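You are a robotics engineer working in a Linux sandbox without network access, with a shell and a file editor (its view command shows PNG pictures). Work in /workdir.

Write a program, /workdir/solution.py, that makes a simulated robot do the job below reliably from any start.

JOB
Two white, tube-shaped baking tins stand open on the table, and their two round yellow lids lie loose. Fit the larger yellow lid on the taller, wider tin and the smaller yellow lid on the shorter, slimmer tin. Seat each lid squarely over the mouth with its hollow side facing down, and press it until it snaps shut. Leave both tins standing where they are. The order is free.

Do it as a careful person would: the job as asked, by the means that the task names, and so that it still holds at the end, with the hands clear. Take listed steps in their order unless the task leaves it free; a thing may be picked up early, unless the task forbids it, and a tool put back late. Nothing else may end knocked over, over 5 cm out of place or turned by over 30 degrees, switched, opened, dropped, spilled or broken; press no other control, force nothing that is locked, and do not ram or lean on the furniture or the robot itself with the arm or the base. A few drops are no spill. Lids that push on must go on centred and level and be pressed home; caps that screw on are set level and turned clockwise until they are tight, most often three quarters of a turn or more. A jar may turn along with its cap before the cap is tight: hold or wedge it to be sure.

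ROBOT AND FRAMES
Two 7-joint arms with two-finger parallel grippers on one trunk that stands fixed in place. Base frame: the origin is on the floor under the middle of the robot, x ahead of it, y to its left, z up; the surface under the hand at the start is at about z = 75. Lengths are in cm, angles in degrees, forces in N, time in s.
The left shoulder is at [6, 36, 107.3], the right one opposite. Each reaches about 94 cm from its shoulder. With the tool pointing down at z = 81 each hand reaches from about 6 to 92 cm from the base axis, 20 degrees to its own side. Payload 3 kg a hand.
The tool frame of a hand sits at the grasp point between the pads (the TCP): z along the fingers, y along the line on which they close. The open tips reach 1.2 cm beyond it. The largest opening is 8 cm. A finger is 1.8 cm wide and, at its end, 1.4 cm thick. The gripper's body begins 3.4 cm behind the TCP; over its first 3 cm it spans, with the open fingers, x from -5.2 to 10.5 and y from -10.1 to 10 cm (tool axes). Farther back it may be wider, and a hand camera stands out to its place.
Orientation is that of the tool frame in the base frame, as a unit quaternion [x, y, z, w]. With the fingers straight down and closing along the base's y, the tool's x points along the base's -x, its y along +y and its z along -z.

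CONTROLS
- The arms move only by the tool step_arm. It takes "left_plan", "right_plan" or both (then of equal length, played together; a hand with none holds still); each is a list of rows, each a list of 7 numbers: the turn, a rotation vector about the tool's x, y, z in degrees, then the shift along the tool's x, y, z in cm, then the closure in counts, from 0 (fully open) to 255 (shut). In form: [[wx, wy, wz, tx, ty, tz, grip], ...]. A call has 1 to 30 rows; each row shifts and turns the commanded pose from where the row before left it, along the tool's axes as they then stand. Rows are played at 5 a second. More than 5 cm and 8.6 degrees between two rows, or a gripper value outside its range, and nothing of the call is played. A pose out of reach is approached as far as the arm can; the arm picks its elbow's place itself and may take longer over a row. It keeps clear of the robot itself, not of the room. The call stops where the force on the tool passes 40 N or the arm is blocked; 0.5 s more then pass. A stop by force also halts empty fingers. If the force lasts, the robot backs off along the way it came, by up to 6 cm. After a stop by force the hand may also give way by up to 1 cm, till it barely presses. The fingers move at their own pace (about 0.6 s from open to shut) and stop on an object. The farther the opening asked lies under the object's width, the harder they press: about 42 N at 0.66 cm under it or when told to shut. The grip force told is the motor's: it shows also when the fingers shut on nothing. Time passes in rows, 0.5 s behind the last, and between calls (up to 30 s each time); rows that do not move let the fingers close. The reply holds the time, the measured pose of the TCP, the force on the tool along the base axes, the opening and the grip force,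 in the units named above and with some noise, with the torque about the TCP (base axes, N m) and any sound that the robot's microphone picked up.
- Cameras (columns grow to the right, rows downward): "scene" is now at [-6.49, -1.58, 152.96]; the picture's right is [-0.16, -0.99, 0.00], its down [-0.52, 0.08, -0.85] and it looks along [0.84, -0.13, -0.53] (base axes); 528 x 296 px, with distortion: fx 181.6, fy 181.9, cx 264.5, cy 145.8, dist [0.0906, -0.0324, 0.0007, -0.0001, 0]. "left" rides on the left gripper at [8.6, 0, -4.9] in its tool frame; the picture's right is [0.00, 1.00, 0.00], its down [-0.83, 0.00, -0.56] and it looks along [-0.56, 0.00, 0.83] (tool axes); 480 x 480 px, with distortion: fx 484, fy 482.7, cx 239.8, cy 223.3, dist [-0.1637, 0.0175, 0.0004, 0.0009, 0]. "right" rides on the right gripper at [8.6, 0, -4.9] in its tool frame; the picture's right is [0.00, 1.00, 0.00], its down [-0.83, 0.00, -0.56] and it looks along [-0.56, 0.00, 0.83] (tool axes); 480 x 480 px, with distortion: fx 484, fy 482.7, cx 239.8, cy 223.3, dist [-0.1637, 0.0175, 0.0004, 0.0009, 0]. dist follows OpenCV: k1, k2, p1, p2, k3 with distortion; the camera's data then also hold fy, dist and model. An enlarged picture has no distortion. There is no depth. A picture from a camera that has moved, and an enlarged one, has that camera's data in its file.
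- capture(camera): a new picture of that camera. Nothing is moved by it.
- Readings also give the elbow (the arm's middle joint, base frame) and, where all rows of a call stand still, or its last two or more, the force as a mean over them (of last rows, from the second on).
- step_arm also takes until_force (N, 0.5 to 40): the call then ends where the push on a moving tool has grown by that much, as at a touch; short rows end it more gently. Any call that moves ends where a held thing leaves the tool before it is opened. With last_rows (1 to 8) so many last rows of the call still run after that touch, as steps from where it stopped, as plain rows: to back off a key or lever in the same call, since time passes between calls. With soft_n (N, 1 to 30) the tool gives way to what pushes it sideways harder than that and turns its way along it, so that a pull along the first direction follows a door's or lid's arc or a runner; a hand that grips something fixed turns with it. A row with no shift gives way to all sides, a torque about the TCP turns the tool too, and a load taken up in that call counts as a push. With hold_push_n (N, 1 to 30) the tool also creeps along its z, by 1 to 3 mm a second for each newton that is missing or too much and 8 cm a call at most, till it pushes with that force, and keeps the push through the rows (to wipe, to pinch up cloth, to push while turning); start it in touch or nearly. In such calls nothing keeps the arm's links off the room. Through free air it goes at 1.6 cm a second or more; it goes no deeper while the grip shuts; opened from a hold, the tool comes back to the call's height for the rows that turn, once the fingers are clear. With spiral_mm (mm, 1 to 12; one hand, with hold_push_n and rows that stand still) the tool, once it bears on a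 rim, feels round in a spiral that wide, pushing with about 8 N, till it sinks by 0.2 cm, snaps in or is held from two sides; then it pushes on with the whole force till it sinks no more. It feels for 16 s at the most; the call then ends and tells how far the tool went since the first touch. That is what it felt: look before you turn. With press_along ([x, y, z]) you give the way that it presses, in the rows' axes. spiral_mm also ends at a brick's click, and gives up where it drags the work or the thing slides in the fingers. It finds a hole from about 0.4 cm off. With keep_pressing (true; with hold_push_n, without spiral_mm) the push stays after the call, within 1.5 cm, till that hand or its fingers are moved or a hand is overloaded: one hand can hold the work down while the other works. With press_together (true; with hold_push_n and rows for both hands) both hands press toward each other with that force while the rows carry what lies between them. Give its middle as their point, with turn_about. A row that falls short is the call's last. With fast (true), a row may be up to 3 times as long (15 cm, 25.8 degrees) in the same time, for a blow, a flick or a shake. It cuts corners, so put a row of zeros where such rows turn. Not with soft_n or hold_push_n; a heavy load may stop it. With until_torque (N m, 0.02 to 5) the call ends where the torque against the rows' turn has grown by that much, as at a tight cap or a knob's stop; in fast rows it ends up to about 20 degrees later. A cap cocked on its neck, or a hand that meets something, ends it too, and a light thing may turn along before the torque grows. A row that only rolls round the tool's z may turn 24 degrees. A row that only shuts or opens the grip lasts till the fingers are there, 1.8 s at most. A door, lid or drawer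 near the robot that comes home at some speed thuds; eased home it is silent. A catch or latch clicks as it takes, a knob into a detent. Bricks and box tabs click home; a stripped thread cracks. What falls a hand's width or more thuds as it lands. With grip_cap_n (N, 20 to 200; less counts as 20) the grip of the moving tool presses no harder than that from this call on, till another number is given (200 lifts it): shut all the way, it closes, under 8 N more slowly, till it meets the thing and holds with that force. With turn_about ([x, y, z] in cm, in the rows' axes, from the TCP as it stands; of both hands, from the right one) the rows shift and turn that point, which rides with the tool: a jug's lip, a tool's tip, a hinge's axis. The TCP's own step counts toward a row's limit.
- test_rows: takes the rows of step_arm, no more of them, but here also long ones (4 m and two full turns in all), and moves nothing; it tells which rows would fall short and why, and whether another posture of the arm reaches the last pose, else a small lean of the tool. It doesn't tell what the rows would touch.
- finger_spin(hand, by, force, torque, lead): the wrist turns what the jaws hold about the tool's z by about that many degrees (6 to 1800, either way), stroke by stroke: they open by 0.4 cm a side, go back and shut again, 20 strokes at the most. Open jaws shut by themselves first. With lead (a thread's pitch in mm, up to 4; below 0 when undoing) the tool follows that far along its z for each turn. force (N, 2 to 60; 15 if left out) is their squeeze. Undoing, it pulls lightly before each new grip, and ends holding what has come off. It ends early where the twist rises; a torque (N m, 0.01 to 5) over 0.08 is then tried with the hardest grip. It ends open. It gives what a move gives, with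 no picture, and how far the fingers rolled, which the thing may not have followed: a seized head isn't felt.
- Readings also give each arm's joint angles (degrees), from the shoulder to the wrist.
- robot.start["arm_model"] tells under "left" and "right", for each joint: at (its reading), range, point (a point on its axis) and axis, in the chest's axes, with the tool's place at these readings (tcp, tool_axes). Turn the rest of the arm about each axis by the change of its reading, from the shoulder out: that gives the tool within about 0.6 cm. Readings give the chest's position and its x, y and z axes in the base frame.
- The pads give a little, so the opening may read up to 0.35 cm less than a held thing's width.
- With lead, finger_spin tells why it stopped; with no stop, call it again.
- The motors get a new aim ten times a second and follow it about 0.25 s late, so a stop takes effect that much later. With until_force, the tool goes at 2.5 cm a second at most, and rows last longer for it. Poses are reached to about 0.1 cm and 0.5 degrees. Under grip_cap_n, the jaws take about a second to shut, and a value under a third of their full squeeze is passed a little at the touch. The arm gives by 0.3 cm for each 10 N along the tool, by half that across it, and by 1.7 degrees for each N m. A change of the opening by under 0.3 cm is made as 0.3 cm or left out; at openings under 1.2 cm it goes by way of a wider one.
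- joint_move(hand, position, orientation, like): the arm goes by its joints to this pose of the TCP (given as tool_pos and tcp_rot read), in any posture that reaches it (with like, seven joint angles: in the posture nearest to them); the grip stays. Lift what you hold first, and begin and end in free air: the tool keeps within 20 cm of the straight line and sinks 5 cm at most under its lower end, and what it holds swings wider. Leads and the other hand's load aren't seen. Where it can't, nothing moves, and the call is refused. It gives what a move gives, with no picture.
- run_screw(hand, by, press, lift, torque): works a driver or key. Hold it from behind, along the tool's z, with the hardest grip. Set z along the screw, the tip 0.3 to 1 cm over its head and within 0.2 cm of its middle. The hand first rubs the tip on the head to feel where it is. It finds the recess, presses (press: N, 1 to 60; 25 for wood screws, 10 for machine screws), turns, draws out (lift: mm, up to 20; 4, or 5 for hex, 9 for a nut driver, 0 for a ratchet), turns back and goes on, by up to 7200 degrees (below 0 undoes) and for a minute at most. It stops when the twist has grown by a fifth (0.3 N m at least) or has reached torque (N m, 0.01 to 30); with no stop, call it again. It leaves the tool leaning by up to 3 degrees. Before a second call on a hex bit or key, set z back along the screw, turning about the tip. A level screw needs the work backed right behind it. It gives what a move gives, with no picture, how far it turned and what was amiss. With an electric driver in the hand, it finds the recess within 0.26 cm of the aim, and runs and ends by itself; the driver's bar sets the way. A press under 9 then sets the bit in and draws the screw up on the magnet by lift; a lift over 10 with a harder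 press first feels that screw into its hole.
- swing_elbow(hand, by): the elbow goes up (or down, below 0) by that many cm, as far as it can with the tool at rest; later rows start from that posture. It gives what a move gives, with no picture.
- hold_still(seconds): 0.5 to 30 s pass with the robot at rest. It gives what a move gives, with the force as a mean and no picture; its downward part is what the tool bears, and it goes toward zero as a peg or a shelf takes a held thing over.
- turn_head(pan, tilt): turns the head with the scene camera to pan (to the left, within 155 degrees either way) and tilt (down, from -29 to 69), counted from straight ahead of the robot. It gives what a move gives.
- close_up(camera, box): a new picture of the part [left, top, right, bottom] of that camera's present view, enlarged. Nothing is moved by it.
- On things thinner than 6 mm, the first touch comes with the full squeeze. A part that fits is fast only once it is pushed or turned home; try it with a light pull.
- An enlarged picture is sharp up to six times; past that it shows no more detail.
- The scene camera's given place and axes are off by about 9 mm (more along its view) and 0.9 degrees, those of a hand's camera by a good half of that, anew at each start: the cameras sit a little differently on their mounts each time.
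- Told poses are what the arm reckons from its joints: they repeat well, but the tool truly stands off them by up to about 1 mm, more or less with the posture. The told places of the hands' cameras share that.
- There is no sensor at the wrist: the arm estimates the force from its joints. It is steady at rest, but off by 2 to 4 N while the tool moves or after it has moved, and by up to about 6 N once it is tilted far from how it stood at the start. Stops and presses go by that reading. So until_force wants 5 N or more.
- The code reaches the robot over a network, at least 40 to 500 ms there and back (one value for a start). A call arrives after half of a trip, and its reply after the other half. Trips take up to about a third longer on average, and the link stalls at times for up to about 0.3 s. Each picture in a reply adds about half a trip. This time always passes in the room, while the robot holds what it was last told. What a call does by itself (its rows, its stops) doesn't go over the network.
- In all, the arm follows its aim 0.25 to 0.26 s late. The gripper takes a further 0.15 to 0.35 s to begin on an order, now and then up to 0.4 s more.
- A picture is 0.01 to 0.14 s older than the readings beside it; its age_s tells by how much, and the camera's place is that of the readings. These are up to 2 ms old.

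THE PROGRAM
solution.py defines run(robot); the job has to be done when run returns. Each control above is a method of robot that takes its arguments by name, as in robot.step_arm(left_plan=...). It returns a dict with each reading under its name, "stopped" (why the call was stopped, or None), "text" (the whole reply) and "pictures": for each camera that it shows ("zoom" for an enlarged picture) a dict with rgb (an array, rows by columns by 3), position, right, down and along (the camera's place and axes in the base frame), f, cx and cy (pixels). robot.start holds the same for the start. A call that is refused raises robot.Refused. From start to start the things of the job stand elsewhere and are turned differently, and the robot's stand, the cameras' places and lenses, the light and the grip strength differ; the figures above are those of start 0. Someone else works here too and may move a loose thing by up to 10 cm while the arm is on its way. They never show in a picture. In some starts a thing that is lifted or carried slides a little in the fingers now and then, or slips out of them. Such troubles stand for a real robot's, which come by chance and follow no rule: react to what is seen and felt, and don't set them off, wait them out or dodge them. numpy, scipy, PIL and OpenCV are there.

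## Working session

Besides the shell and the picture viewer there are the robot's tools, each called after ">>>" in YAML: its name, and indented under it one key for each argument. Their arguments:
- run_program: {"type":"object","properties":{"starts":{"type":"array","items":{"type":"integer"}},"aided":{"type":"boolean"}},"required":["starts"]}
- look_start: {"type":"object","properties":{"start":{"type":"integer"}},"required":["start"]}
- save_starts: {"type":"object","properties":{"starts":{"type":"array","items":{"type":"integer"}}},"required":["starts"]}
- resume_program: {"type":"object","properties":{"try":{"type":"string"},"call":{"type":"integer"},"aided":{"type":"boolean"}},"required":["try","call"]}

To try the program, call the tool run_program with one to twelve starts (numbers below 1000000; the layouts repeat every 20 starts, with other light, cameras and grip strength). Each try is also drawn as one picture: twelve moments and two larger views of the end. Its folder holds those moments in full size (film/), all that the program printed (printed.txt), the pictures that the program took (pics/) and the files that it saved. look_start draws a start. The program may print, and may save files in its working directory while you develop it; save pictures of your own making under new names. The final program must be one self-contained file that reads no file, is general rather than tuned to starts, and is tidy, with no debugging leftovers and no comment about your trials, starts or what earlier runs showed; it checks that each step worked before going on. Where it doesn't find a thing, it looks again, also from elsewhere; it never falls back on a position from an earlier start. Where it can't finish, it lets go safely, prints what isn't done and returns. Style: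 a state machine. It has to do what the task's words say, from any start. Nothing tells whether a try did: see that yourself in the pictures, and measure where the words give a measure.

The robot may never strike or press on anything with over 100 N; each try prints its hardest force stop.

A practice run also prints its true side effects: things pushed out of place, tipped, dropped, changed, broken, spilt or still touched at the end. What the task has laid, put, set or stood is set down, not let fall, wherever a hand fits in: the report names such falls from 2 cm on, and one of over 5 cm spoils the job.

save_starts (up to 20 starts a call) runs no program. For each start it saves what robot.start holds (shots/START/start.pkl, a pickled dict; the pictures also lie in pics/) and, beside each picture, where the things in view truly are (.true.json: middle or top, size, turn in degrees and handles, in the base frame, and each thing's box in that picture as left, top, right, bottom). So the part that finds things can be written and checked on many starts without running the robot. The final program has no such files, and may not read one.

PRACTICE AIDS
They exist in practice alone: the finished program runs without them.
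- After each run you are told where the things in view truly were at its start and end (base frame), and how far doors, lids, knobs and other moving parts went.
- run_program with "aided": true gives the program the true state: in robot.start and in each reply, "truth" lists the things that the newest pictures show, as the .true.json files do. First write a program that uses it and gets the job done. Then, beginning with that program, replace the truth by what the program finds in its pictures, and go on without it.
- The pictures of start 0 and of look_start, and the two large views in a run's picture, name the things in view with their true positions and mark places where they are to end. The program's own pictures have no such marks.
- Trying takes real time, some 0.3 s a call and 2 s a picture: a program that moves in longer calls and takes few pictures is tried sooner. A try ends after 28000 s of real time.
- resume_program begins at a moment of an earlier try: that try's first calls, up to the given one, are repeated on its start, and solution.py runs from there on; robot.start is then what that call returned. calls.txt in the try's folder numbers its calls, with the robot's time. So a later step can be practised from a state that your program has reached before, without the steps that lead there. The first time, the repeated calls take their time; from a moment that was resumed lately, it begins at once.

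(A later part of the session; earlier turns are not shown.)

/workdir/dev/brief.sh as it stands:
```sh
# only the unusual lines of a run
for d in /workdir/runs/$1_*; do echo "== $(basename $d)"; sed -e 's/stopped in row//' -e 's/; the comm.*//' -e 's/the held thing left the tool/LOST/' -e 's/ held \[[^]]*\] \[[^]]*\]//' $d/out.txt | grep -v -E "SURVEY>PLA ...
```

>>> run_program:
  starts: [83,101,107,108]
  aided: true

```text
start 83: the program ran to its end; ended at 263 s after 154 calls; force stops 0; side effects: none; picture: runs/040_start83/film.png
truly, at the start (base frame, cm): cocoa tin middle [80.3, -5.7, 81.3], turned -34.0 degrees; empty baking powder tin middle [72.9, -43.1, 80.0], turned 49.0 degrees; lid middle [65.0, 16.0, 75.9], turned -90.0 degrees; lid middle [63.0, -12.0, 75.9], turned -90.0 degrees; lid middle [87.0, 27.0, 85.3], turned -80.0 degrees; choc spread jar middle [87.0, 27.0, 80.5], turned -80.0 degrees; teaspoon middle [85.0, 15.0, 75.7], turned -15.0 degrees
truly, at the end (base frame, cm): cocoa tin middle [80.4, -5.6, 81.3], turned -33.0 degrees; empty baking powder tin middle [73.0, -43.1, 80.0], turned 49.0 degrees; lid middle [73.0, -43.1, 84.5], turned -115.0 degrees
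truly, parts that move: kitchen scale tare button slides from 0 (shut) to 2 (open) mm: -0 at the start, -0 to -0 on the way, -0 at the end

start 101: the program ran to its end; ended at 334 s after 199 calls; force stops 0; side effects: none; picture: runs/040_start101/film.png
truly, at the start (base frame, cm): cocoa tin middle [57.8, 6.9, 81.3], turned 173.0 degrees; empty baking powder tin middle [54.6, -26.5, 80.0], turned 155.0 degrees; lid middle [60.0, 21.0, 75.9], turned -90.0 degrees; lid middle [58.0, -7.0, 75.9], turned -90.0 degrees; lid middle [82.0, 32.0, 85.3], turned -80.0 degrees; teaspoon middle [80.0, 20.0, 75.7], turned -15.0 degrees; choc spread jar middle [82.0, 32.0, 80.5], turned -80.0 degrees
truly, at the end (base frame, cm): cocoa tin middle [58.0, 6.8, 81.3], turned 171.0 degrees; empty baking powder tin middle [54.6, -26.5, 80.0], turned 154.0 degrees; lid middle [54.6, -26.5, 84.5], turned -104.0 degrees
truly, parts that move: kitchen scale tare button slides from 0 (shut) to 2 (open) mm: -0 at the start, -0 to -0 on the way, -0 at the end

start 107: the program ran to its end; ended at 220 s after 146 calls; force stops 0; side effects: none; picture: runs/040_start107/film.png
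truly, at the start (base frame, cm): cocoa tin middle [66.5, -0.5, 81.3], turned 99.0 degrees; empty baking powder tin middle [65.1, -35.7, 80.0], turned 103.0 degrees; lid middle [63.0, -12.0, 75.9], turned -90.0 degrees
truly, at the end (base frame, cm): cocoa tin middle [66.5, -0.6, 81.3], turned 100.0 degrees; empty baking powder tin middle [65.2, -35.6, 80.0], turned 102.0 degrees; lid middle [65.2, -35.6, 84.5], turned -110.0 degrees

start 108: the program ran to its end; ended at 1231 s after 812 calls; force stops 0; side effects: none; picture: runs/040_start108/film.png
truly, at the start (base frame, cm): cocoa tin middle [63.9, -2.2, 81.3], turned 164.0 degrees; empty baking powder tin middle [61.9, -28.3, 80.0], turned -59.0 degrees; lid middle [65.0, 16.0, 75.9], turned -90.0 degrees; lid middle [63.0, -12.0, 75.9], turned -90.0 degrees
truly, at the end (base frame, cm): cocoa tin middle [63.9, -2.2, 81.3], turned 164.0 degrees; empty baking powder tin middle [61.9, -28.3, 80.0], turned -59.0 degrees
```

```bash
cd /workdir && bash dev/brief.sh 040 130 "^1[67]/10|INSPECT>PRESS"
```

```text
== 040_start101
18/11 Tl GRASP>None lid [59.98 21.   75.94] 0 e[-0.02 -0.    0.04] 0 touch (left hand): LOST
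GRASP:  2 (left hand): LOST
37/14 Tl MEASURE_LID>GRASP lid [60.53 20.51 76.13] 0 e[-0.07  0.01  0.23] 0
39/14 Tl GRASP>DRAG lid [60.53 20.51 76.13] 0 e[-0.07  0.01  0.23] 0
40/14 Tl DRAG>SURVEY from [60.53 20.51] to [56.69 24.5 ] y-46 t-0 touch
50/17 Tl MEASURE_LID>GRASP lid [58.52 22.53 76.14] 0 e[-0.08  0.03  0.24] 0
angle 60
staged near []
70/20 Tr SURVEY>SEARCH tin [57.82  6.86] e[ 0.02 -0.04]
74/21 Tl SEARCH>PLAN tin [57.82  6.86] e[ 0.02 -0.04] lid [62.08 14.11 76.36] 0 e[-0.12 -0.09  0.46] 0
76/22 Tl MEASURE_LID>GRASP lid [62.09 14.22 76.2 ] 0 e[-0.11  0.02  0.3 ] 0
78/22 Tl GRASP>DRAG lid [62.09 14.22 76.2 ] 0 e[-0.11  0.02  0.3 ] 0
78/22 Tl DRAG>SURVEY from [62.09 14.22] to [65.46 20.95] y-111 t10 touch
84/24 Tr SURVEY>SEARCH tin [57.82  6.86] e[ 0.02 -0.04]
88/25 Tl SEARCH>PLAN tin [57.82  6.86] e[ 0.02 -0.04] lid [62.44 14.78 76.35] 0 e[-0.16 -0.02  0.45] 0
90/26 Tl MEASURE_LID>GRASP lid [62.45 14.82 76.18] 0 e[-0.15  0.02  0.28] 0
139/43 tr MEASURE_LID>GRASP lid [58.01 -7.07 76.04] 0 e[ 0.01 -0.07  0.14] 0
angle 20
staged lean []
163/47 tr MEASURE_LID>GRASP lid [ 63.44 -23.39  76.09] 0 e[-0.06  0.11  0.19] 0
time 333.5
== 040_start107
angle 140
staged near []
40/14 Tl MEASURE_LID>GRASP lid [59.62  5.54 76.13] 0 e[-0.08  0.14  0.23] 0
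89/31 tr MEASURE_LID>GRASP lid [ 62.95 -12.1   76.01] 0 e[-0.05 -0.1   0.11] 0
angle 300
staged lean []
112/35 tr MEASURE_LID>GRASP lid [ 70.5  -44.62  76.02] 0 e[-0.2  -0.02  0.12] 0
time 220.4
== 040_start108
angle 240
staged near []
51/23 Tr MEASURE_LID>GRASP lid [59.99 -9.66 77.1 ] 11 e[0.09 0.04 0.1 ] 15
57/23 Tr GRASP>DRAG lid [59.99 -9.66 77.1 ] 11 e[0.09 0.04 0.1 ] 15
57/23 Tr DRAG>GIVE_UP from [59.99 -9.66] to [57.35 -7.04] y-25 t0
Giving up on the large lid.
57/23 Tr GIVE_UP>CHOOSE
57/25 tr SURVEY>SEARCH tin [ 65.75 -29.25] e[ 3.85 -0.95]
61/33 tl SEARCH>PLAN tin [ 61.75 -28.5 ] e[-0.15 -0.2 ] lid [57.72 -4.97 86.13] 0 e[-5.28  7.13 10.23] 0
79/35 tr INSPECT>SURVEY
82/37 tr SURVEY>SEARCH tin [ 65.75 -29.25] e[ 3.85 -0.95]
86/45 tl SEARCH>PLAN tin [ 61.75 -28.5 ] e[-0.15 -0.2 ] lid [57.72 -4.99 86.2 ] 0 e[-5.28  7.11 10.3 ] 0
104/47 tr INSPECT>SURVEY
107/49 tr SURVEY>SEARCH tin [ 65.75 -29.25] e[ 3.85 -0.95]
111/57 tl SEARCH>PLAN tin [ 65.75 -29.25] e[ 3.85 -0.95] lid [57.74 -5.01 86.11] 0 e[-5.26  7.09 10.21] 0
129/59 tr INSPECT>SURVEY
132/61 tr SURVEY>SEARCH tin [ 65.75 -29.25] e[ 3.85 -0.95]
136/69 tl SEARCH>PLAN tin [ 61.75 -28.5 ] e[-0.15 -0.2 ] lid [57.75 -4.92 86.22] 0 e[-5.25  7.18 10.32] 0
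154/71 tr INSPECT>SURVEY
157/73 tr SURVEY>SEARCH tin [ 65.75 -29.25] e[ 3.85 -0.95]
161/81 tl SEARCH>PLAN tin [ 61.75 -28.5 ] e[-0.15 -0.2 ] lid [57.7  -4.83 86.44] 0 e[-5.3   7.27 10.54] 0
179/83 tr INSPECT>SURVEY
182/85 tr SURVEY>SEARCH tin [ 65.75 -29.25] e[ 3.85 -0.95]
186/93 tl SEARCH>PLAN tin [ 61.75 -28.5 ] e[-0.15 -0.2 ] lid [57.74 -4.94 86.23] 0 e[-5.26  7.16 10.33] 0
204/95 tr INSPECT>SURVEY
207/97 tr SURVEY>SEARCH tin [ 65.75 -29.25] e[ 3.85 -0.95]
211/105 tl SEARCH>PLAN tin [ 65.75 -29.25] e[ 3.85 -0.95] lid [57.74 -4.89 86.23] 0 e[-5.26  7.21 10.33] 0
229/107 tr INSPECT>SURVEY
232/109 tr SURVEY>SEARCH tin [ 65.75 -29.25] e[ 3.85 -0.95]
236/118 tl SEARCH>PLAN tin [ 61.75 -28.5 ] e[-0.15 -0.2 ] lid [53.59 -4.26 86.57] 28 e[-9.41  7.84 10.67] 0
256/120 tr INSPECT>SURVEY
259/122 tr SURVEY>SEARCH tin [ 65.75 -29.25] e[ 3.85 -0.95]
263/131 tl SEARCH>PLAN tin [ 61.75 -28.5 ] e[-0.15 -0.2 ] lid [53.52 -4.2  86.64] 30 e[-9.48  7.9  10.74] 0
283/133 tr INSPECT>SURVEY
286/135 tr SURVEY>SEARCH tin [ 65.75 -29.25] e[ 3.85 -0.95]
290/143 tl SEARCH>PLAN tin [ 61.75 -28.5 ] e[-0.15 -0.2 ] lid [57.73 -4.86 86.25] 0 e[-5.27  7.24 10.35] 0
308/145 tr INSPECT>SURVEY
311/147 tr SURVEY>SEARCH tin [ 65.75 -29.25] e[ 3.85 -0.95]
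315/156 tl SEARCH>PLAN tin [ 61.75 -28.5 ] e[-0.15 -0.2 ] lid [53.54 -4.23 86.52] 29 e[-9.46  7.87 10.62] 0
335/158 tr INSPECT>SURVEY
338/160 tr SURVEY>SEARCH tin [ 65.75 -29.25] e[ 3.85 -0.95]
342/168 tl SEARCH>PLAN tin [ 61.75 -28.5 ] e[-0.15 -0.2 ] lid [57.71 -4.89 86.15] 0 e[-5.29  7.21 10.25] 0
360/170 tr INSPECT>SURVEY
363/172 tr SURVEY>SEARCH tin [ 65.75 -29.25] e[ 3.85 -0.95]
367/180 tl SEARCH>PLAN tin [ 61.75 -28.5 ] e[-0.15 -0.2 ] lid [57.72 -4.87 86.23] 0 e[-5.28  7.23 10.33] 0
385/182 tr INSPECT>SURVEY
388/184 tr SURVEY>SEARCH tin [ 65.75 -29.25] e[ 3.85 -0.95]
392/192 tl SEARCH>PLAN tin [ 61.75 -28.5 ] e[-0.15 -0.2 ] lid [57.69 -4.87 86.28] 0 e[-5.31  7.23 10.38] 0
410/194 tr INSPECT>SURVEY
413/196 tr SURVEY>SEARCH tin [ 65.75 -29.25] e[ 3.85 -0.95]
417/204 tl SEARCH>PLAN tin [ 61.75 -28.5 ] e[-0.15 -0.2 ] lid [57.56 -4.78 86.78] 15 e[-5.44  7.32 10.88] 0
435/206 tr INSPECT>SURVEY
438/208 tr SURVEY>SEARCH tin [ 65.75 -29.25] e[ 3.85 -0.95]
442/216 tl SEARCH>PLAN tin [ 61.75 -28.5 ] e[-0.15 -0.2 ] lid [57.69 -4.91 86.28] 0 e[-5.31  7.19 10.38] 0
460/218 tr INSPECT>SURVEY
463/220 tr SURVEY>SEARCH tin [ 65.75 -29.25] e[ 3.85 -0.95]
467/229 tl SEARCH>PLAN tin [ 61.75 -28.5 ] e[-0.15 -0.2 ] lid [53.52 -4.29 86.55] 28 e[-9.48  7.81 10.65] 0
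487/231 tr INSPECT>SURVEY
490/233 tr SURVEY>SEARCH tin [ 65.75 -29.25] e[ 3.85 -0.95]
494/241 tl SEARCH>PLAN tin [ 61.75 -28.5 ] e[-0.15 -0.2 ] lid [57.73 -5.   86.06] 0 e[-5.27  7.1  10.16] 0
512/243 tr INSPECT>SURVEY
515/245 tr SURVEY>SEARCH tin [ 65.75 -29.25] e[ 3.85 -0.95]
519/254 tl SEARCH>PLAN tin [ 61.75 -28.5 ] e[-0.15 -0.2 ] lid [53.61 -4.29 86.48] 28 e[-9.39  7.81 10.58] 0
539/256 tr INSPECT>SURVEY
542/258 tr SURVEY>SEARCH tin [ 65.75 -29.25] e[ 3.85 -0.95]
546/266 tl SEARCH>PLAN tin [ 61.75 -28.5 ] e[-0.15 -0.2 ] lid [57.68 -4.85 86.37] 0 e[-5.32  7.25 10.47] 0
564/268 tr INSPECT>SURVEY
567/270 tr SURVEY>SEARCH tin [ 61.75 -28.5 ] e[-0.15 -0.2 ]
571/277 tl SEARCH>PLAN tin [ 61.75 -28.5 ] e[-0.15 -0.2 ] lid [57.72 -4.97 86.15] 0 e[-5.28  7.13 10.25] 0
587/279 tr INSPECT>SURVEY
590/281 tr SURVEY>SEARCH tin [ 65.75 -29.25] e[ 3.85 -0.95]
594/289 tl SEARCH>PLAN tin [ 61.75 -28.5 ] e[-0.15 -0.2 ] lid [57.68 -4.98 86.2 ] 0 e[-5.32  7.12 10.3 ] 0
612/291 tr INSPECT>SURVEY
615/293 tr SURVEY>SEARCH tin [ 65.75 -29.25] e[ 3.85 -0.95]
619/301 tl SEARCH>PLAN tin [ 61.75 -28.5 ] e[-0.15 -0.2 ] lid [57.73 -4.87 86.2 ] 0 e[-5.27  7.23 10.3 ] 0
637/303 tr INSPECT>SURVEY
640/305 tr SURVEY>SEARCH tin [ 65.75 -29.25] e[ 3.85 -0.95]
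644/313 tl SEARCH>PLAN tin [ 61.75 -28.5 ] e[-0.15 -0.2 ] lid [57.72 -4.89 86.21] 0 e[-5.28  7.21 10.31] 0
662/315 tr INSPECT>SURVEY
665/317 tr SURVEY>SEARCH tin [ 61.75 -28.5 ] e[-0.15 -0.2 ]
669/324 tl SEARCH>PLAN tin [ 61.75 -28.5 ] e[-0.15 -0.2 ] lid [57.72 -4.88 86.19] 0 e[-5.28  7.22 10.29] 0
685/326 tr INSPECT>SURVEY
688/328 tr SURVEY>SEARCH tin [ 65.75 -29.25] e[ 3.85 -0.95]
692/336 tl SEARCH>PLAN tin [ 61.75 -28.5 ] e[-0.15 -0.2 ] lid [57.73 -4.91 86.18] 0 e[-5.27  7.19 10.28] 0
710/338 tr INSPECT>SURVEY
713/340 tr SURVEY>SEARCH tin [ 65.75 -29.25] e[ 3.85 -0.95]
717/348 tl SEARCH>PLAN tin [ 61.75 -28.5 ] e[-0.15 -0.2 ] lid [57.71 -4.88 86.28] 0 e[-5.29  7.22 10.38] 0
735/350 tr INSPECT>SURVEY
738/352 tr SURVEY>SEARCH tin [ 65.75 -29.25] e[ 3.85 -0.95]
742/360 tl SEARCH>PLAN tin [ 61.75 -28.5 ] e[-0.15 -0.2 ] lid [57.73 -4.88 86.27] 0 e[-5.27  7.22 10.37] 0
760/362 tr INSPECT>SURVEY
763/364 tr SURVEY>SEARCH tin [ 61.75 -28.5 ] e[-0.15 -0.2 ]
767/371 tl SEARCH>PLAN tin [ 61.75 -28.5 ] e[-0.15 -0.2 ] lid [57.72 -4.86 86.43] 0 e[-5.28  7.24 10.53] 0
783/373 tr INSPECT>SURVEY
786/375 tr SURVEY>SEARCH tin [ 65.75 -29.25] e[ 3.85 -0.95]
790/383 tl SEARCH>PLAN tin [ 61.75 -28.5 ] e[-0.15 -0.2 ] lid [57.73 -4.86 86.26] 0 e[-5.27  7.24 10.36] 0
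808/385 tr INSPECT>SURVEY
Giving up on the small lid.
811/385 tr GIVE_UP>CHOOSE
The large lid is NOT fitted.
The small lid is NOT fitted.
time 1230.5
== 040_start83
angle 140
staged near []
40/14 Tr MEASURE_LID>GRASP lid [72.93 -0.42 76.14] 0 e[-0.07 -0.12  0.24] 0
89/31 tr MEASURE_LID>PLAN lid [97.52  1.85 75.98] 15 e[34.52 13.85  0.08] 0
91/32 tr MEASURE_LID>SURVEY
97/35 tr MEASURE_LID>GRASP lid [ 62.92 -12.08  76.1 ] 0 e[-0.08 -0.08  0.2 ] 0
angle 220
staged lean []
120/39 tr MEASURE_LID>GRASP lid [ 65.64 -48.93  76.03] 0 e[-0.06  0.07  0.13] 0
time 262.7
```

```bash
cd /workdir && wc -l src/*.py && cat src/d_job.py
```

```text
   98 src/a_base.py
  293 src/b_vision.py
  207 src/c_arm.py
  673 src/d_job.py
 1271 total
# ---------------------------------------------------------------- the job

WORKSPACE = np.array([66.0, 0.0, TABLE]), (36.0, 62.0)      # its middle, and how far it extends in x and y
HOVER = 3.0             # a held lid waits this high over the rim
HOOK_TILT = 7.0         # the near side of a lid goes on first, lower by this angle
HOOK_GAP = 0.15         # it passes the rim this far outside
HOOK_DEPTH = 0.35
LEVEL = 6.0             # a lid that leans less than this can be taken or pressed home
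LOW_TILT = 22           # with the fingers on the table, more tilt would put the camera down


class State(Enum):
    CHOOSE = auto()
    SURVEY = auto()
    SEARCH = auto()
    PLAN = auto()
    MEASURE_TIN = auto()
    MEASURE_LID = auto()
    GRASP = auto()
    CARRY = auto()
    FOLLOW_TIN = auto()
    SEAT = auto()
    RELEASE = auto()
    INSPECT = auto()
    NUDGE = auto()
    PRESS = auto()
    DRAG = auto()
    PINCH = auto()
    STAND_UP = auto()
    TOPPLE = auto()
    PUT_DOWN = auto()
    RECOVER = auto()
    GIVE_UP = auto()
    FINISH = auto()
    DONE = auto()


# How often a state may come up for one lid; 60 for all the others.
VISITS = {State.SURVEY: 30, State.SEARCH: 2, State.MEASURE_TIN: 10, State.GRASP: 24, State.NUDGE: 12, State.PRESS: 8,
          State.DRAG: 8, State.PINCH: 8, State.TOPPLE: 8, State.PUT_DOWN: 8, State.RELEASE: 20}


class Job:
    """Each state is a method that does one step, checks it and gives the next state."""

    def __init__(self, robot):
        self.robot = robot
        self.arms = [Arm(robot, "left"), Arm(robot, "right")]
        self.waiting = [LARGE, SMALL]   # the large tin first: the small lid could fall into it
        self.closed = []
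        self.tins = {}                  # the middle of each mouth, as last seen
        self.measured = {}              # for a tin, the arm whose camera has measured it
        self.kind = self.lid = None
        self.other_lids = []
        self.ground = None
        self.held = None                # the lid's middle and axis in the tool frame
        self.origin = None              # the pose in which it was picked up
        self.hemmed_in = False          # the hand met something on its way to the lid
        self.visits = Counter()
        self.ruled_out = []             # places where a closer look found nothing

    def run(self):
        state = State.CHOOSE
        while state is not State.DONE:
            self.visits[state] += 1
            if self.visits[state] > VISITS.get(state, 60):
                state = State.GIVE_UP
            try:
                state = getattr(self, state.name.lower())()
            except (Interrupted, self.robot.Refused) as trouble:
                print(f"{state.name}: {trouble}")
                self.arm.aim_here()
                state = {State.GIVE_UP: State.CHOOSE, State.FINISH: State.DONE}.get(state, State.RECOVER)
        for kind in (LARGE, SMALL):
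            print(f"The {kind.name} lid", "is pressed home." if kind in self.closed else "is NOT fitted.")

    # ------------------------------------------------------------ helpers

    @property
    def tin(self):
        return self.tins[self.kind]

    @property
    def lid_top(self):
        return self.lid[:3] + LID_HEIGHT / 2 * UP

    def lid_is_on_tin(self):
        return self.lid[2] > self.kind.rim - 3

    def holding(self):
        return self.held is not None and self.arm.squeeze > 4 and self.arm.width > 0.15

    def note_hold(self, lid):
        """Remember how a lid in this pose lies in the hand."""
        self.held = self.arm.rotation.T @ (lid[:3] - self.arm.place), self.arm.rotation.T @ axis_of(lid)

    def posts(self, own_tin=True):
        """What the hand has to keep clear of; a tin that only the head has seen gets more room."""
        return self.other_lids + [Post(centre, kind.lid + (0 if kind in self.measured else 2.0), kind.rim + 0.5)
                                  for kind, centre in self.tins.items() if own_tin or kind is not self.kind]

    def easiest(self, options, opening, own_tin=True):
        """Of some options, each an effort and poses, the easiest poses that the arm can take without touching."""
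        arm, posts, fit = self.arm, self.posts(own_tin), []
        for effort, poses in options:
            if all(map(arm.reaches, poses)):
                hull = arm.hull(poses, opening)
                if clearance(hull, posts) > 0.5:
                    fit.append((effort + 1000 * self.ground.clutter(hull), poses))
        fit.sort(key=lambda option: option[0])
        return next((poses for _, poses in fit[:25] if arm.can_follow(poses)), None)

    def approaches(self, poses_for, target, tilts, turns=None):
        """Options for each yaw and tilt: a hand that is straight and faces the target has it easiest."""
        return [(abs(turn) + 4 * tilt, poses_for(self.arm.bearing(target) + turn, tilt))
                for turn, tilt in product(turns or self.arm.turns(10), tilts)]

    def take_arm(self, arm):
        """Work on with this arm, the other one aside."""
        if arm is not self.arm:
            self.arm.park()
            self.arm = arm

    def nearest_arm(self, place):
        return min(self.arms, key=lambda arm: apart(place, arm.shoulder))

    def stand_to_see(self, target, distance, turn=0.0, angle=31.0, least_tilt=0):
        """Point the hand's camera at a target, turned off its bearing; tell whether that was in reach."""
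        arm = self.arm
        poses = [viewing(target, arm.bearing(target) + turn, tilt, distance, angle) for tilt in range(least_tilt, 46, 3)]
        pose = next(filter(arm.reaches, poses), None)
        if pose is None or abs(turn) > 60 and not arm.can_follow([pose]):
            return False
        arm.closure = OPEN
        arm.travel(pose)
        return True

    def allowed(self, what, place):
        return not any(what == other and apart(place, spot) < 3 for other, spot in self.ruled_out)

    def note_tins(self, view, centre, span):
        """Take the open tins that a view shows into the picture of the table."""
        for kind in (LARGE, SMALL):
            others = [place for other, place in self.tins.items() if other is not kind]
            known = self.tins.get(kind)
            found = [(score, place) for score, place in find_tins(view, kind, centre, span)
                     if score > 0.55 and self.allowed("tin", place) and all(apart(place, o) > 5.5 for o in others)
                     and (known is None or apart(place, known) < 15)]
            if found and kind not in self.closed:
                place = max(found, key=lambda candidate: candidate[0])[1]
                if known is None or apart(place, known) > 4:
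                    self.tins[kind] = place
                    self.measured.pop(kind, None)

    def note_lids(self, view, slack):
        """Take the lids' poses from a view; tell whether it shows the present one."""
        lids = [lid for lid in find_lids(view, self.tins.values(), slack) if self.allowed("lid", lid.pose)]
        self.lid = next((lid.pose for lid in lids if lid.kind is self.kind), None)
        self.other_lids = [Post(lid.pose[:3], lid.kind.lid, TABLE + LID_HEIGHT)
                           for lid in lids if lid.kind in self.waiting][:1] or self.other_lids
        return self.lid is not None

    def head_view(self):
        """An enlarged picture of the workspace from the head."""
        self.robot.turn_head(pan=0, tilt=45)
        view = View(self.robot.capture(camera="scene")["pictures"]["scene"])
        middle, (_, half_width) = WORKSPACE
        size = np.array(view.rgb.shape[1::-1]) - 1.0
        half = size / size[0] * min(half_width * view.scale(middle) * 1.1, size[0] / 2)
        centre = np.clip(view.project(middle), half, size - half)
        box = np.r_[centre - half, centre + half].tolist()
        return View(self.robot.close_up(camera="scene", box=box)["pictures"]["zoom"])

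    # ------------------------------------------------------------ finding

    def choose(self):
        if not self.waiting:
            return State.FINISH
        self.kind = self.waiting.pop(0)
        self.other_lids, self.ruled_out, self.hemmed_in = [], [], False
        self.visits.clear()
        for arm in self.arms:
            arm.snapped = False
        return State.SURVEY

    def survey(self):
        """Find tins and lids roughly with the head's camera, and map the bare table."""
        for arm in self.arms:
            self.take_arm(arm)
        self.arm.park()
        view = self.head_view()
        self.note_tins(view, *WORKSPACE)
        seen = self.note_lids(view, 2.5)
        own_lid = [Post(self.lid[:3], self.kind.lid, self.lid_top[2])] if seen else []
        self.ground = Ground(view, self.posts() + own_lid)
        return State.PLAN if seen and self.kind in self.tins else State.SEARCH

    def search(self):
        """Look over the table from above with the hands' cameras for what the head doesn't see."""
        middle, _ = WORKSPACE
        spots = [middle + [x, y, 0] for y in (50, 25, 0, -25, -50) for x in (-18, 0, 18)]
        if self.kind in self.tins:
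            spots = sorted([at_height(self.tin, TABLE), *spots], key=lambda spot: apart(spot, self.tin))
        self.ruled_out.clear()
        for spot in spots:
            self.take_arm(self.nearest_arm(spot))
            if self.stand_to_see(spot, 44, angle=25):
                view = self.arm.look()
                self.note_tins(view, spot, (20, 25))
                if (self.lid is not None or self.note_lids(view, 2.0)) and self.kind in self.tins:
                    del self.visits[State.SEARCH]
                    return State.PLAN
        return State.SURVEY

    def plan(self):
        """Choose the arm: the tin must be in its reach, and a lid is best taken from straight above."""
        def stretch(arm):
            to_lid, to_tin = apart(self.lid, arm.shoulder), apart(self.tin, arm.shoulder)
            return max(to_lid + 7, to_tin) + 5 * max(to_tin - 84, 0) - 3 * (self.measured.get(self.kind) is arm)

        if self.lid_is_on_tin():
            self.take_arm(self.measured.get(self.kind) or self.nearest_arm(self.lid))
            return State.INSPECT
        self.take_arm(min(self.arms, key=stretch))
        return State.MEASURE_LID if self.measured.get(self.kind) is self.arm else State.MEASURE_TIN

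    def measure_tin(self):
        """See the mouth from several sides: that gives its place, and how the camera sits on the hand."""
        kind, arm = self.kind, self.arm
        mouths, centre = [], self.tin
        for turn, tilt, distance, angle in ((0, 9, 30, 31), (50, 0, 21, 31), (-50, 0, 21, 31), (0, 0, 17, 38)):
            if not self.stand_to_see(centre, distance, turn, angle, tilt):
                continue
            if mouths:
                mouth = fit_mouth(arm.look_closely(centre, kind.radius + 1.5), kind, centre, 1.5, (0.96, 1.0, 1.04))
            else:
                mouth = fit_mouth(arm.look(), kind, centre, 12.0, (0.95, 1.0, 1.05))
                if mouth is None or label_score(mouth.view, kind, mouth.centre) < 0.3:
                    self.ruled_out.append(("tin", self.tins.pop(kind)))
                    self.measured.pop(kind, None)
                    return State.SURVEY
            if mouth is not None:
                mouths.append(mouth)
                mount, centre, misfit = calibrate(mouths, kind)
                self.tins[kind] = centre
                if misfit > 0.06:
                    return State.MEASURE_TIN
                arm.mount = mount
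        if len(mouths) < 3:
            return State.MEASURE_TIN
        self.measured[kind] = arm
        return State.PLAN

    def measure_lid(self):
        """See the lid from above and decide how to take it."""
        arm, expected = self.arm, self.lid
        target = at_height(expected, TABLE + LID_HEIGHT / 2)

        def hindrance(turn):
            pose = viewing(target, arm.bearing(target) + turn, 0, 29)
            sights = np.linspace(circle(target, self.kind.lid, 12), pose.place + pose.rotation @ CAMERA, 16)
            return abs(turn) + 40 * sum(clearance(sight, self.posts()) < 0 for sight in sights.swapaxes(0, 1))

        stands = (turn for turn in sorted(arm.turns(50), key=hindrance) if self.stand_to_see(target, 29, turn))
        views = (arm.look() for _ in islice(stands, 3))
        if not any(self.note_lids(view, 1.2) for view in views):
            if self.lid is not None:
                return State.DRAG
            self.ruled_out.append(("lid", expected))
            return State.SURVEY
        standing = lean_of(self.lid) > 75
        if standing and axis_of(self.lid) @ axis_of(expected) < 0:
            self.lid[3:] *= -1      # its outline doesn't tell the top from the hollow side
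        if apart(self.lid, expected) > 4 or self.lid_is_on_tin():
            return State.PLAN
        return State.TOPPLE if standing else State.GRASP

    # ------------------------------------------------------------ taking the lid to the tin

    def grasp_poses(self, yaw, tilt):
        """The poses from which the lid is approached and in which it is held."""
        top = self.lid_top
        if self.kind is LARGE:
            return [Pose(top + (TIP - 0.35) * UP - back * heading(yaw), yaw, tilt) for back in (2.7, 1.15)]
        depth = bringing(lowest_tip(tilt), top - (LID_HEIGHT - 0.25) * UP, yaw, tilt).place[2]
        return [bringing([0, 0, 0.55], top, yaw, tilt).at(depth)]

    def grasp(self):
        """Feel the lid's top, take hold of it and check the hold."""
        arm, kind = self.arm, self.kind
        poses = self.easiest(self.approaches(self.grasp_poses, self.lid, [0] if kind is LARGE else [0, 6, 12, 18]), 8.0)
        if poses is None or self.hemmed_in or lean_of(self.lid) > 2 * LEVEL:
            return State.DRAG
        _, yaw, tilt = hold = poses[-1]
        arm.travel(hold.at(TRAVEL))
        self.hemmed_in = True
        arm.descend(hold.shifted(5.5 * UP))
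        self.hemmed_in = False
        view, expected = arm.look(), self.lid
        lid = fit_lid(view, view.yellowness(), kind, expected, [1, 1, 0.3, 3, 3], reaches=(0.8, 0.4, 0.2, 0.1))
        if lid.support < 0.55 or apart(lid.pose, expected) > 1:
            return State.MEASURE_LID
        self.lid = lid.pose
        top = self.feel_top(yaw, tilt)
        if top is None:
            return State.PINCH
        if top > TABLE + LID_HEIGHT + 0.4:
            return State.DRAG
        self.lid = np.r_[self.lid[:2], top - LID_HEIGHT / 2, 0, 0]
        self.hemmed_in = True
        (self.take_by_crown if kind is LARGE else self.take_by_skirt)(*self.grasp_poses(yaw, tilt))
        self.hemmed_in = False
        self.note_hold(self.lid)
        self.origin = arm.aim
        return State.CARRY if self.holding() else State.RECOVER
< truncated lines 323-368 >
...(-110, 111, 10), np.arange(HOOK_TILT, 30, 1.0))
        for turn, lean in sorted(ways, key=lambda way: abs(way[0]) + 4 * way[1]):
            yaw = arm.bearing(self.tin) + turn
            poses = [self.seating(yaw, lean, -0.3, height) for height in (HOVER, -1.3)]
            if all(map(arm.reaches, poses)) and clearance(arm.hull(poses, 8.0), posts) > 0.5:
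                return yaw, lean
        return None

    def see_held_lid(self, view):
        """The pose of the lid in the fingers, where it may have slid, or None."""
        arm, yellow = self.arm, view.yellowness()
        centre, axis = self.held
        prior = pose_from(arm.place + arm.rotation @ centre, arm.rotation @ axis)
        fits = [fit_lid(view, yellow, self.kind, prior, [0.6, 0.6, 0.3, 3, 3], reaches=(0.8, 0.4, 0.2, 0.1, 0.1))]
        fits += [fit_patch(view, yellow, self.kind, border, prior, [1, 1, 1, 10, 10])
                 for border in yellow_patches(view, yellow)[:1]]
        best = fits[0] if fits[0].support > fits[-1].support - 0.1 else fits[-1]
        return best.pose if best.support > 0.5 and np.linalg.norm(best.pose[:3] - prior[:3]) < 3 else None

    def carry(self):
        """Bring the lid over the tin and see both in one picture, till they are in line."""
        arm = self.arm
        way = self.hook_way()
        if way is None:
            return State.PUT_DOWN
        hover = self.seating(*way, HOOK_GAP, HOVER)
        if apart(hover.place, arm.place) > 2:
            level = max(hover.place[2], LARGE.rim + 5.5)
            arm.move(arm.aim.at(level), hover.at(level), step=3.0)
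        arm.move(hover, step=2.0)
        view = arm.look()
        lid = self.see_held_lid(view)
        if lid is None or not self.holding():
            return State.RECOVER
        self.note_hold(lid)
        hidden = cv2.convexHull(view.project(posed(lid_points(self.kind) * 1.06, lid)).astype(np.int32))
        clear = cv2.fillConvexPoly(np.ones(view.rgb.shape[:2], np.float32), hidden, 0)
        mouth = fit_mouth(view, self.kind, self.tin, 1.5, clear=clear)
        if mouth is None:
            return State.FOLLOW_TIN
        self.tins[self.kind] = mouth.centre
        return State.SEAT if apart(self.seating(*way, HOOK_GAP, HOVER).place, hover.place) < 1.0 else State.CARRY

    def follow_tin(self):
        """The tin isn't under the lid: draw back with the lid and find the tin with the head."""
        arm, before = self.arm, self.tin
        arm.travel(self.origin.at(TRAVEL))
        self.note_tins(self.head_view(), before, (16, 16))
        way = self.hook_way()
        if way is not None and apart(self.tin, before) > 1:
            arm.travel(self.seating(*way, HOOK_GAP, 8.0))
            view = arm.look()
            mouth = fit_mouth(view, self.kind, self.tin, 4.0, clear=1 - view.yellowness())
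            if mouth is not None:
                self.tins[self.kind] = mouth.centre
                self.measured[self.kind] = arm
                return State.CARRY
        self.measured.pop(self.kind, None)
        return State.PUT_DOWN

    def seat(self):
        """Hook the lid's near side over the rim, draw it up to the neck, level it and let it down."""
        arm = self.arm
        way = self.hook_way()
        if way is None:
            return State.PUT_DOWN
        yaw, lean = way
        arm.move(self.seating(yaw, lean, HOOK_GAP, 0.6), step=1.0)
        leans = [angle for angle in np.arange(lean, -1, -1.0) if arm.reaches(self.seating(yaw, angle, -0.3, -1.3))]
        path = [self.seating(yaw, lean, HOOK_GAP, -HOOK_DEPTH),
                *(self.seating(yaw, angle, -0.15, -HOOK_DEPTH) for angle in leans)]
        if leans[-1] < 3:
            path.append(self.seating(yaw, leans[-1], -0.1, -1.0))
        arm.move(*(pose.shifted(-arm.error) for pose in path), step=0.2, turn=1.5, until_force=6)
        return State.RELEASE

    def release(self):
        """Let go and see that the lid stays behind; one that sticks in the open jaws is levered off."""
        arm = self.arm
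        resting = arm.aim
        arm.grip(OPEN if arm.width > 3 else AJAR)
        arm.move(resting.shifted(3 * UP), step=1.5)
        lid = self.see_held_lid(arm.look())
        if lid is not None and np.linalg.norm(lid[:3] - arm.place - arm.rotation @ self.held[0]) < 1:
            arm.move(resting.shifted(-0.5 * UP), step=0.3, until_force=8)
            heel, tilt = lowest_tip(1), min(resting.tilt + 15, LOW_TILT if resting.place[2] < SMALL.rim else 45)
            arm.move(bringing(heel, arm.place + arm.rotation @ heel - 0.2 * UP, resting.yaw, tilt), turn=2.0)
            return State.RELEASE
        self.held = None
        if resting.place[2] < SMALL.rim - 3:
            return State.SURVEY
        self.lid = np.r_[self.tin, 0, 0]
        return State.INSPECT

    # ------------------------------------------------------------ closing the tin

    def inspect(self):
        """See how the lid sits on its tin."""
        expected = at_height(self.lid, self.kind.rim)
        if not (self.stand_to_see(expected, 24, least_tilt=6)
                and self.note_lids(self.arm.look_closely(expected, self.kind.lid + 3.5), 2.0)
                and self.lid_is_on_tin()):
            return State.SURVEY
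        if any(apart(self.lid, tin) < kind.radius for kind, tin in self.tins.items() if kind is not self.kind):
            return State.GIVE_UP
        if apart(self.lid, self.tin) > self.kind.radius:
            self.tins[self.kind] = at_height(self.lid, self.kind.rim)
        if lean_of(self.lid) > LEVEL or self.lid[2] > self.kind.rim + 0.3:
            nearly_level = lean_of(self.lid) < 1.5 * LEVEL and 2 * self.visits[State.PRESS] <= self.visits[State.NUDGE]
            return State.PRESS if nearly_level else State.NUDGE
        self.tins[self.kind] = at_height(self.lid, self.kind.rim)
        if self.arm.snapped:
            self.closed.append(self.kind)
            return State.CHOOSE
        return State.PRESS

    def nudge(self):
        """A lid that hangs on one side: push that side in and up with the fingertips, till the other drops."""
        arm, kind, lid = self.arm, self.kind, self.lid
        beyond, rise = ((0.25, 1.0), (0.4, 1.4), (0.25, 0.0), (0.5, 0.5))[(self.visits[State.NUDGE] - 1) % 4]
        axis = axis_of(lid)
        low = heading(yaw_of(axis if lean_of(lid) > LEVEL else lid[:3] - self.tin))
        outward = low - (low @ axis) * axis
        outward /= np.linalg.norm(outward)
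        shoulder, bead = (lid[:3] + kind.lid * outward + height * axis for height in (0.6, -0.9))
        neck = min(self.tin @ low, bead @ low - kind.lid + 0.1)
        self.tins[kind] = at_height(lid[:3] + (neck - lid[:3] @ low) * low, kind.rim)

        def poses_for(yaw, tilt):
            half = 0.9 if abs(heading(yaw) @ low) > 0.7 else 1.4
            start = shoulder + (half + 0.6) * low + (TIP - 1.3) * UP
            end = at_height(self.tin + (kind.lid + half - beyond) * low, start[2] + rise)
            return [Pose(place, yaw, tilt) for place in (start, start - 0.7 * low, end)]

        turn = (yaw_of(low) - arm.bearing(self.tin) + 45) % 90 - 45
        options = self.approaches(poses_for, self.tin, range(0, 42, 2), (turn, turn - 90, turn + 90))
        poses = self.easiest(options, 0.0, own_tin=False)
        if poses is None:
            return State.GIVE_UP
        start, contact, end = poses
        arm.closure = SHUT
        arm.travel(start.at(kind.rim + 5))
        if not arm.move(start, step=0.5, until_force=8):
            arm.move(contact, end, step=0.15, until_force=8)
        arm.move(arm.aim.shifted(0.8 * low), step=0.4)
        return State.INSPECT

    def press(self):
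        """Press on the middle of the lid with shut fingers till it snaps."""
        arm = self.arm

        def poses_for(yaw, tilt):
            return [bringing(lowest_tip(tilt), self.lid_top + height * UP, yaw, tilt) for height in (0.5, -3.5)]

        options = self.approaches(poses_for, self.lid, range(0, 42, 2), range(-90, 91, 15))
        poses = self.easiest(options, 0.0, own_tin=False)
        if poses is None:
            return State.GIVE_UP
        above, below = poses
        arm.closure = SHUT
        arm.travel(above.shifted(3 * UP))
        arm.descend(above)
        arm.move(below, step=0.135, until_force=30 if self.visits[State.PRESS] == 1 else 34)
        arm.move(above, step=1.0)
        return State.INSPECT

    # ------------------------------------------------------------ a lid that lies badly

    def spots(self, room, count):
        """The best places for the lid: near it, in the arm's reach, with some room of bare table, off the tins."""
        def effort(spot):
            crowding = sum(max(post.radius + 11 - apart(spot, post.centre), 0) for post in self.posts())
            stretch = max(apart(spot, self.arm.shoulder) - 72, 0)
            return apart(spot, self.lid) + 5 * (crowding + stretch + 2 * max(room - self.ground.room(spot), 0))

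        spots = [at_height(self.lid, TABLE) + [x, y, 0] for x, y in product(range(-24, 25, 3), repeat=2)]
        return sorted(((effort(spot), spot) for spot in spots), key=lambda pair: pair[0])[:count]

    def drag(self):
        """Draw the lid to a better spot, with the fingertips on its middle."""
        kind, lid = self.kind, at_height(self.lid, TABLE)
        if self.lid[2] > TABLE + kind.lid + 1.5:
            return State.GIVE_UP

        def slides_to(spot):
            path = np.linspace(lid, spot, 12)
            return apart(spot, lid) > 4 and all(clearance(path, [post]) > min(kind.lid, clearance(path[:1], [post]) - 0.05)
                                                for post in self.posts())

        spots = [spot for _, spot in self.spots(kind.lid + 5, 120) if slides_to(spot)][:4]
        for spot, arm in product(spots, sorted(self.arms, key=lambda arm: apart(lid, arm.shoulder))):
            def poses_for(yaw, tilt):
                pose = bringing(lowest_tip(tilt), lid + 0.3 * kind.lid * heading(yaw_of(spot - lid)) + 0.4 * UP, yaw, tilt)
                return [pose.shifted(share * (spot - lid)) for share in (0, 0.5, 1)]

            self.take_arm(arm)
            poses = self.easiest(self.approaches(poses_for, lid, (0, 10, 20)), 0.0)
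            if poses is not None:
                arm.closure = SHUT
                arm.travel(poses[0].at(TRAVEL))
                arm.descend(poses[0].shifted((2 * (self.lid[2] - TABLE) + 1.5) * UP))
                arm.move(poses[0], step=0.3, until_force=6)
                pressing = arm.aim.shifted(-0.2 * UP)
                arm.move(pressing, pressing.shifted(spot - lid), step=0.6, until_force=20)
                arm.move(arm.aim.shifted(3 * UP), step=1.0)
                self.hemmed_in = False
                return State.SURVEY
        return State.GIVE_UP

    def pinch(self):
        """The lid lies hollow side up: take it by its wall, with the hand tilted as far as the table allows."""
        arm, kind = self.arm, self.kind

        def poses_for(yaw, tilt, side):
            wall = at_height(self.lid, TABLE + 0.55) + (kind.lid - 0.15) * heading(yaw + side)
            return [bringing([0, 0, 0.7], wall, yaw, tilt).at(bringing(lowest_tip(tilt), wall, yaw, tilt).place[2])]

        poses = self.easiest([option for side in (90, -90) for option in
                              self.approaches(partial(poses_for, side=side), self.lid, [LOW_TILT])], 2.2)
        if poses is None:
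            return State.DRAG
        arm.closure = AJAR
        arm.travel(poses[0].at(TRAVEL))
        self.hemmed_in = True
        arm.descend(poses[0].shifted(3 * UP))
        arm.descend(poses[0].shifted(-arm.error), step=0.5)
        self.hemmed_in = False
        arm.grip(SHUT)
        arm.grip(SHUT)
        self.note_hold(np.r_[at_height(self.lid, TABLE + LID_HEIGHT / 2), 180, 0])
        self.origin = arm.aim
        return State.STAND_UP if self.holding() else State.RECOVER

    def stand_up(self):
        """Turn the pinched lid upright and stand it on its edge, its hollow toward the hand."""
        arm, kind, (centre, _) = self.arm, self.kind, self.held

        def poses_for(spot, turn):
            standing = bringing(centre, spot + kind.lid * UP, arm.bearing(spot) + turn, LOW_TILT - 89.5)
            return [standing.shifted(4 * UP), standing, standing.shifted(3.5 * heading(standing.yaw))]

        poses = self.easiest([(4 * effort, poses_for(spot, arm.sign * turn))
                              for effort, spot in self.spots(kind.lid + 10, 40) for turn in (-125, -100, 100)], 3.6)
        if poses is None:
            self.hemmed_in = True
            return State.PUT_DOWN
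        above, standing, clear = poses
        arm.move(arm.aim.at(TRAVEL), above.at(TRAVEL), step=3.0)
        arm.descend(above)
        arm.move(standing.shifted(-0.5 * UP), step=0.2, until_force=6)
        if not self.holding():
            return State.RECOVER
        arm.grip(140)
        arm.grip(140)
        self.held = None
        arm.move(clear.at(arm.aim.place[2]), step=0.7)
        self.lid = pose_from(standing.place + standing.rotation @ centre, -heading(standing.yaw))
        return State.MEASURE_LID

    def topple(self):
        """Push over a lid that stands on its edge, so that the side that was taken for its top comes up."""
        arm, way = self.arm, -heading(yaw_of(axis_of(self.lid)))
        top = at_height(self.lid, TABLE + 2 * self.kind.lid - 0.3)

        def poses_for(yaw, tilt):
            return [Pose(top + far * way, yaw, tilt) for far in (-3.5, 1.5)]

        poses = self.easiest(self.approaches(poses_for, top, (0, 10, 20)), 0.0)
        if poses is None:
            return State.GIVE_UP
        arm.closure = SHUT
        arm.travel(poses[0].at(TRAVEL))
        arm.descend(poses[0])
        arm.move(poses[1], step=0.7, until_force=8)
        return State.SURVEY

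    # ------------------------------------------------------------ backing out

    def put_down(self):
        """Set the lid down where it came from."""
        self.arm.travel(self.origin.at(TRAVEL))
        self.arm.move(self.origin.shifted(0.1 * UP), step=0.5, until_force=6)
        return State.RELEASE

    def recover(self):
        """After a stop or a slip: put down a lid that is still held, else draw back and look again."""
        arm = self.arm
        arm.grip(arm.closure)
        if self.holding():
            return State.PUT_DOWN
        self.held = None
        arm.grip(OPEN if arm.width > 3 else AJAR)
        arm.move(arm.aim.shifted(3 * UP), step=1.5)
        return State.SURVEY

    def give_up(self):
        print(f"Giving up on the {self.kind.name} lid.")
        if self.holding():
            self.put_down()
            self.release()
        return State.CHOOSE

    def finish(self):
        for arm in self.arms:
            arm.closure = OPEN
            self.take_arm(arm)
        self.arm.park()
        return State.DONE


def run(robot):
    Job(robot).run()
```

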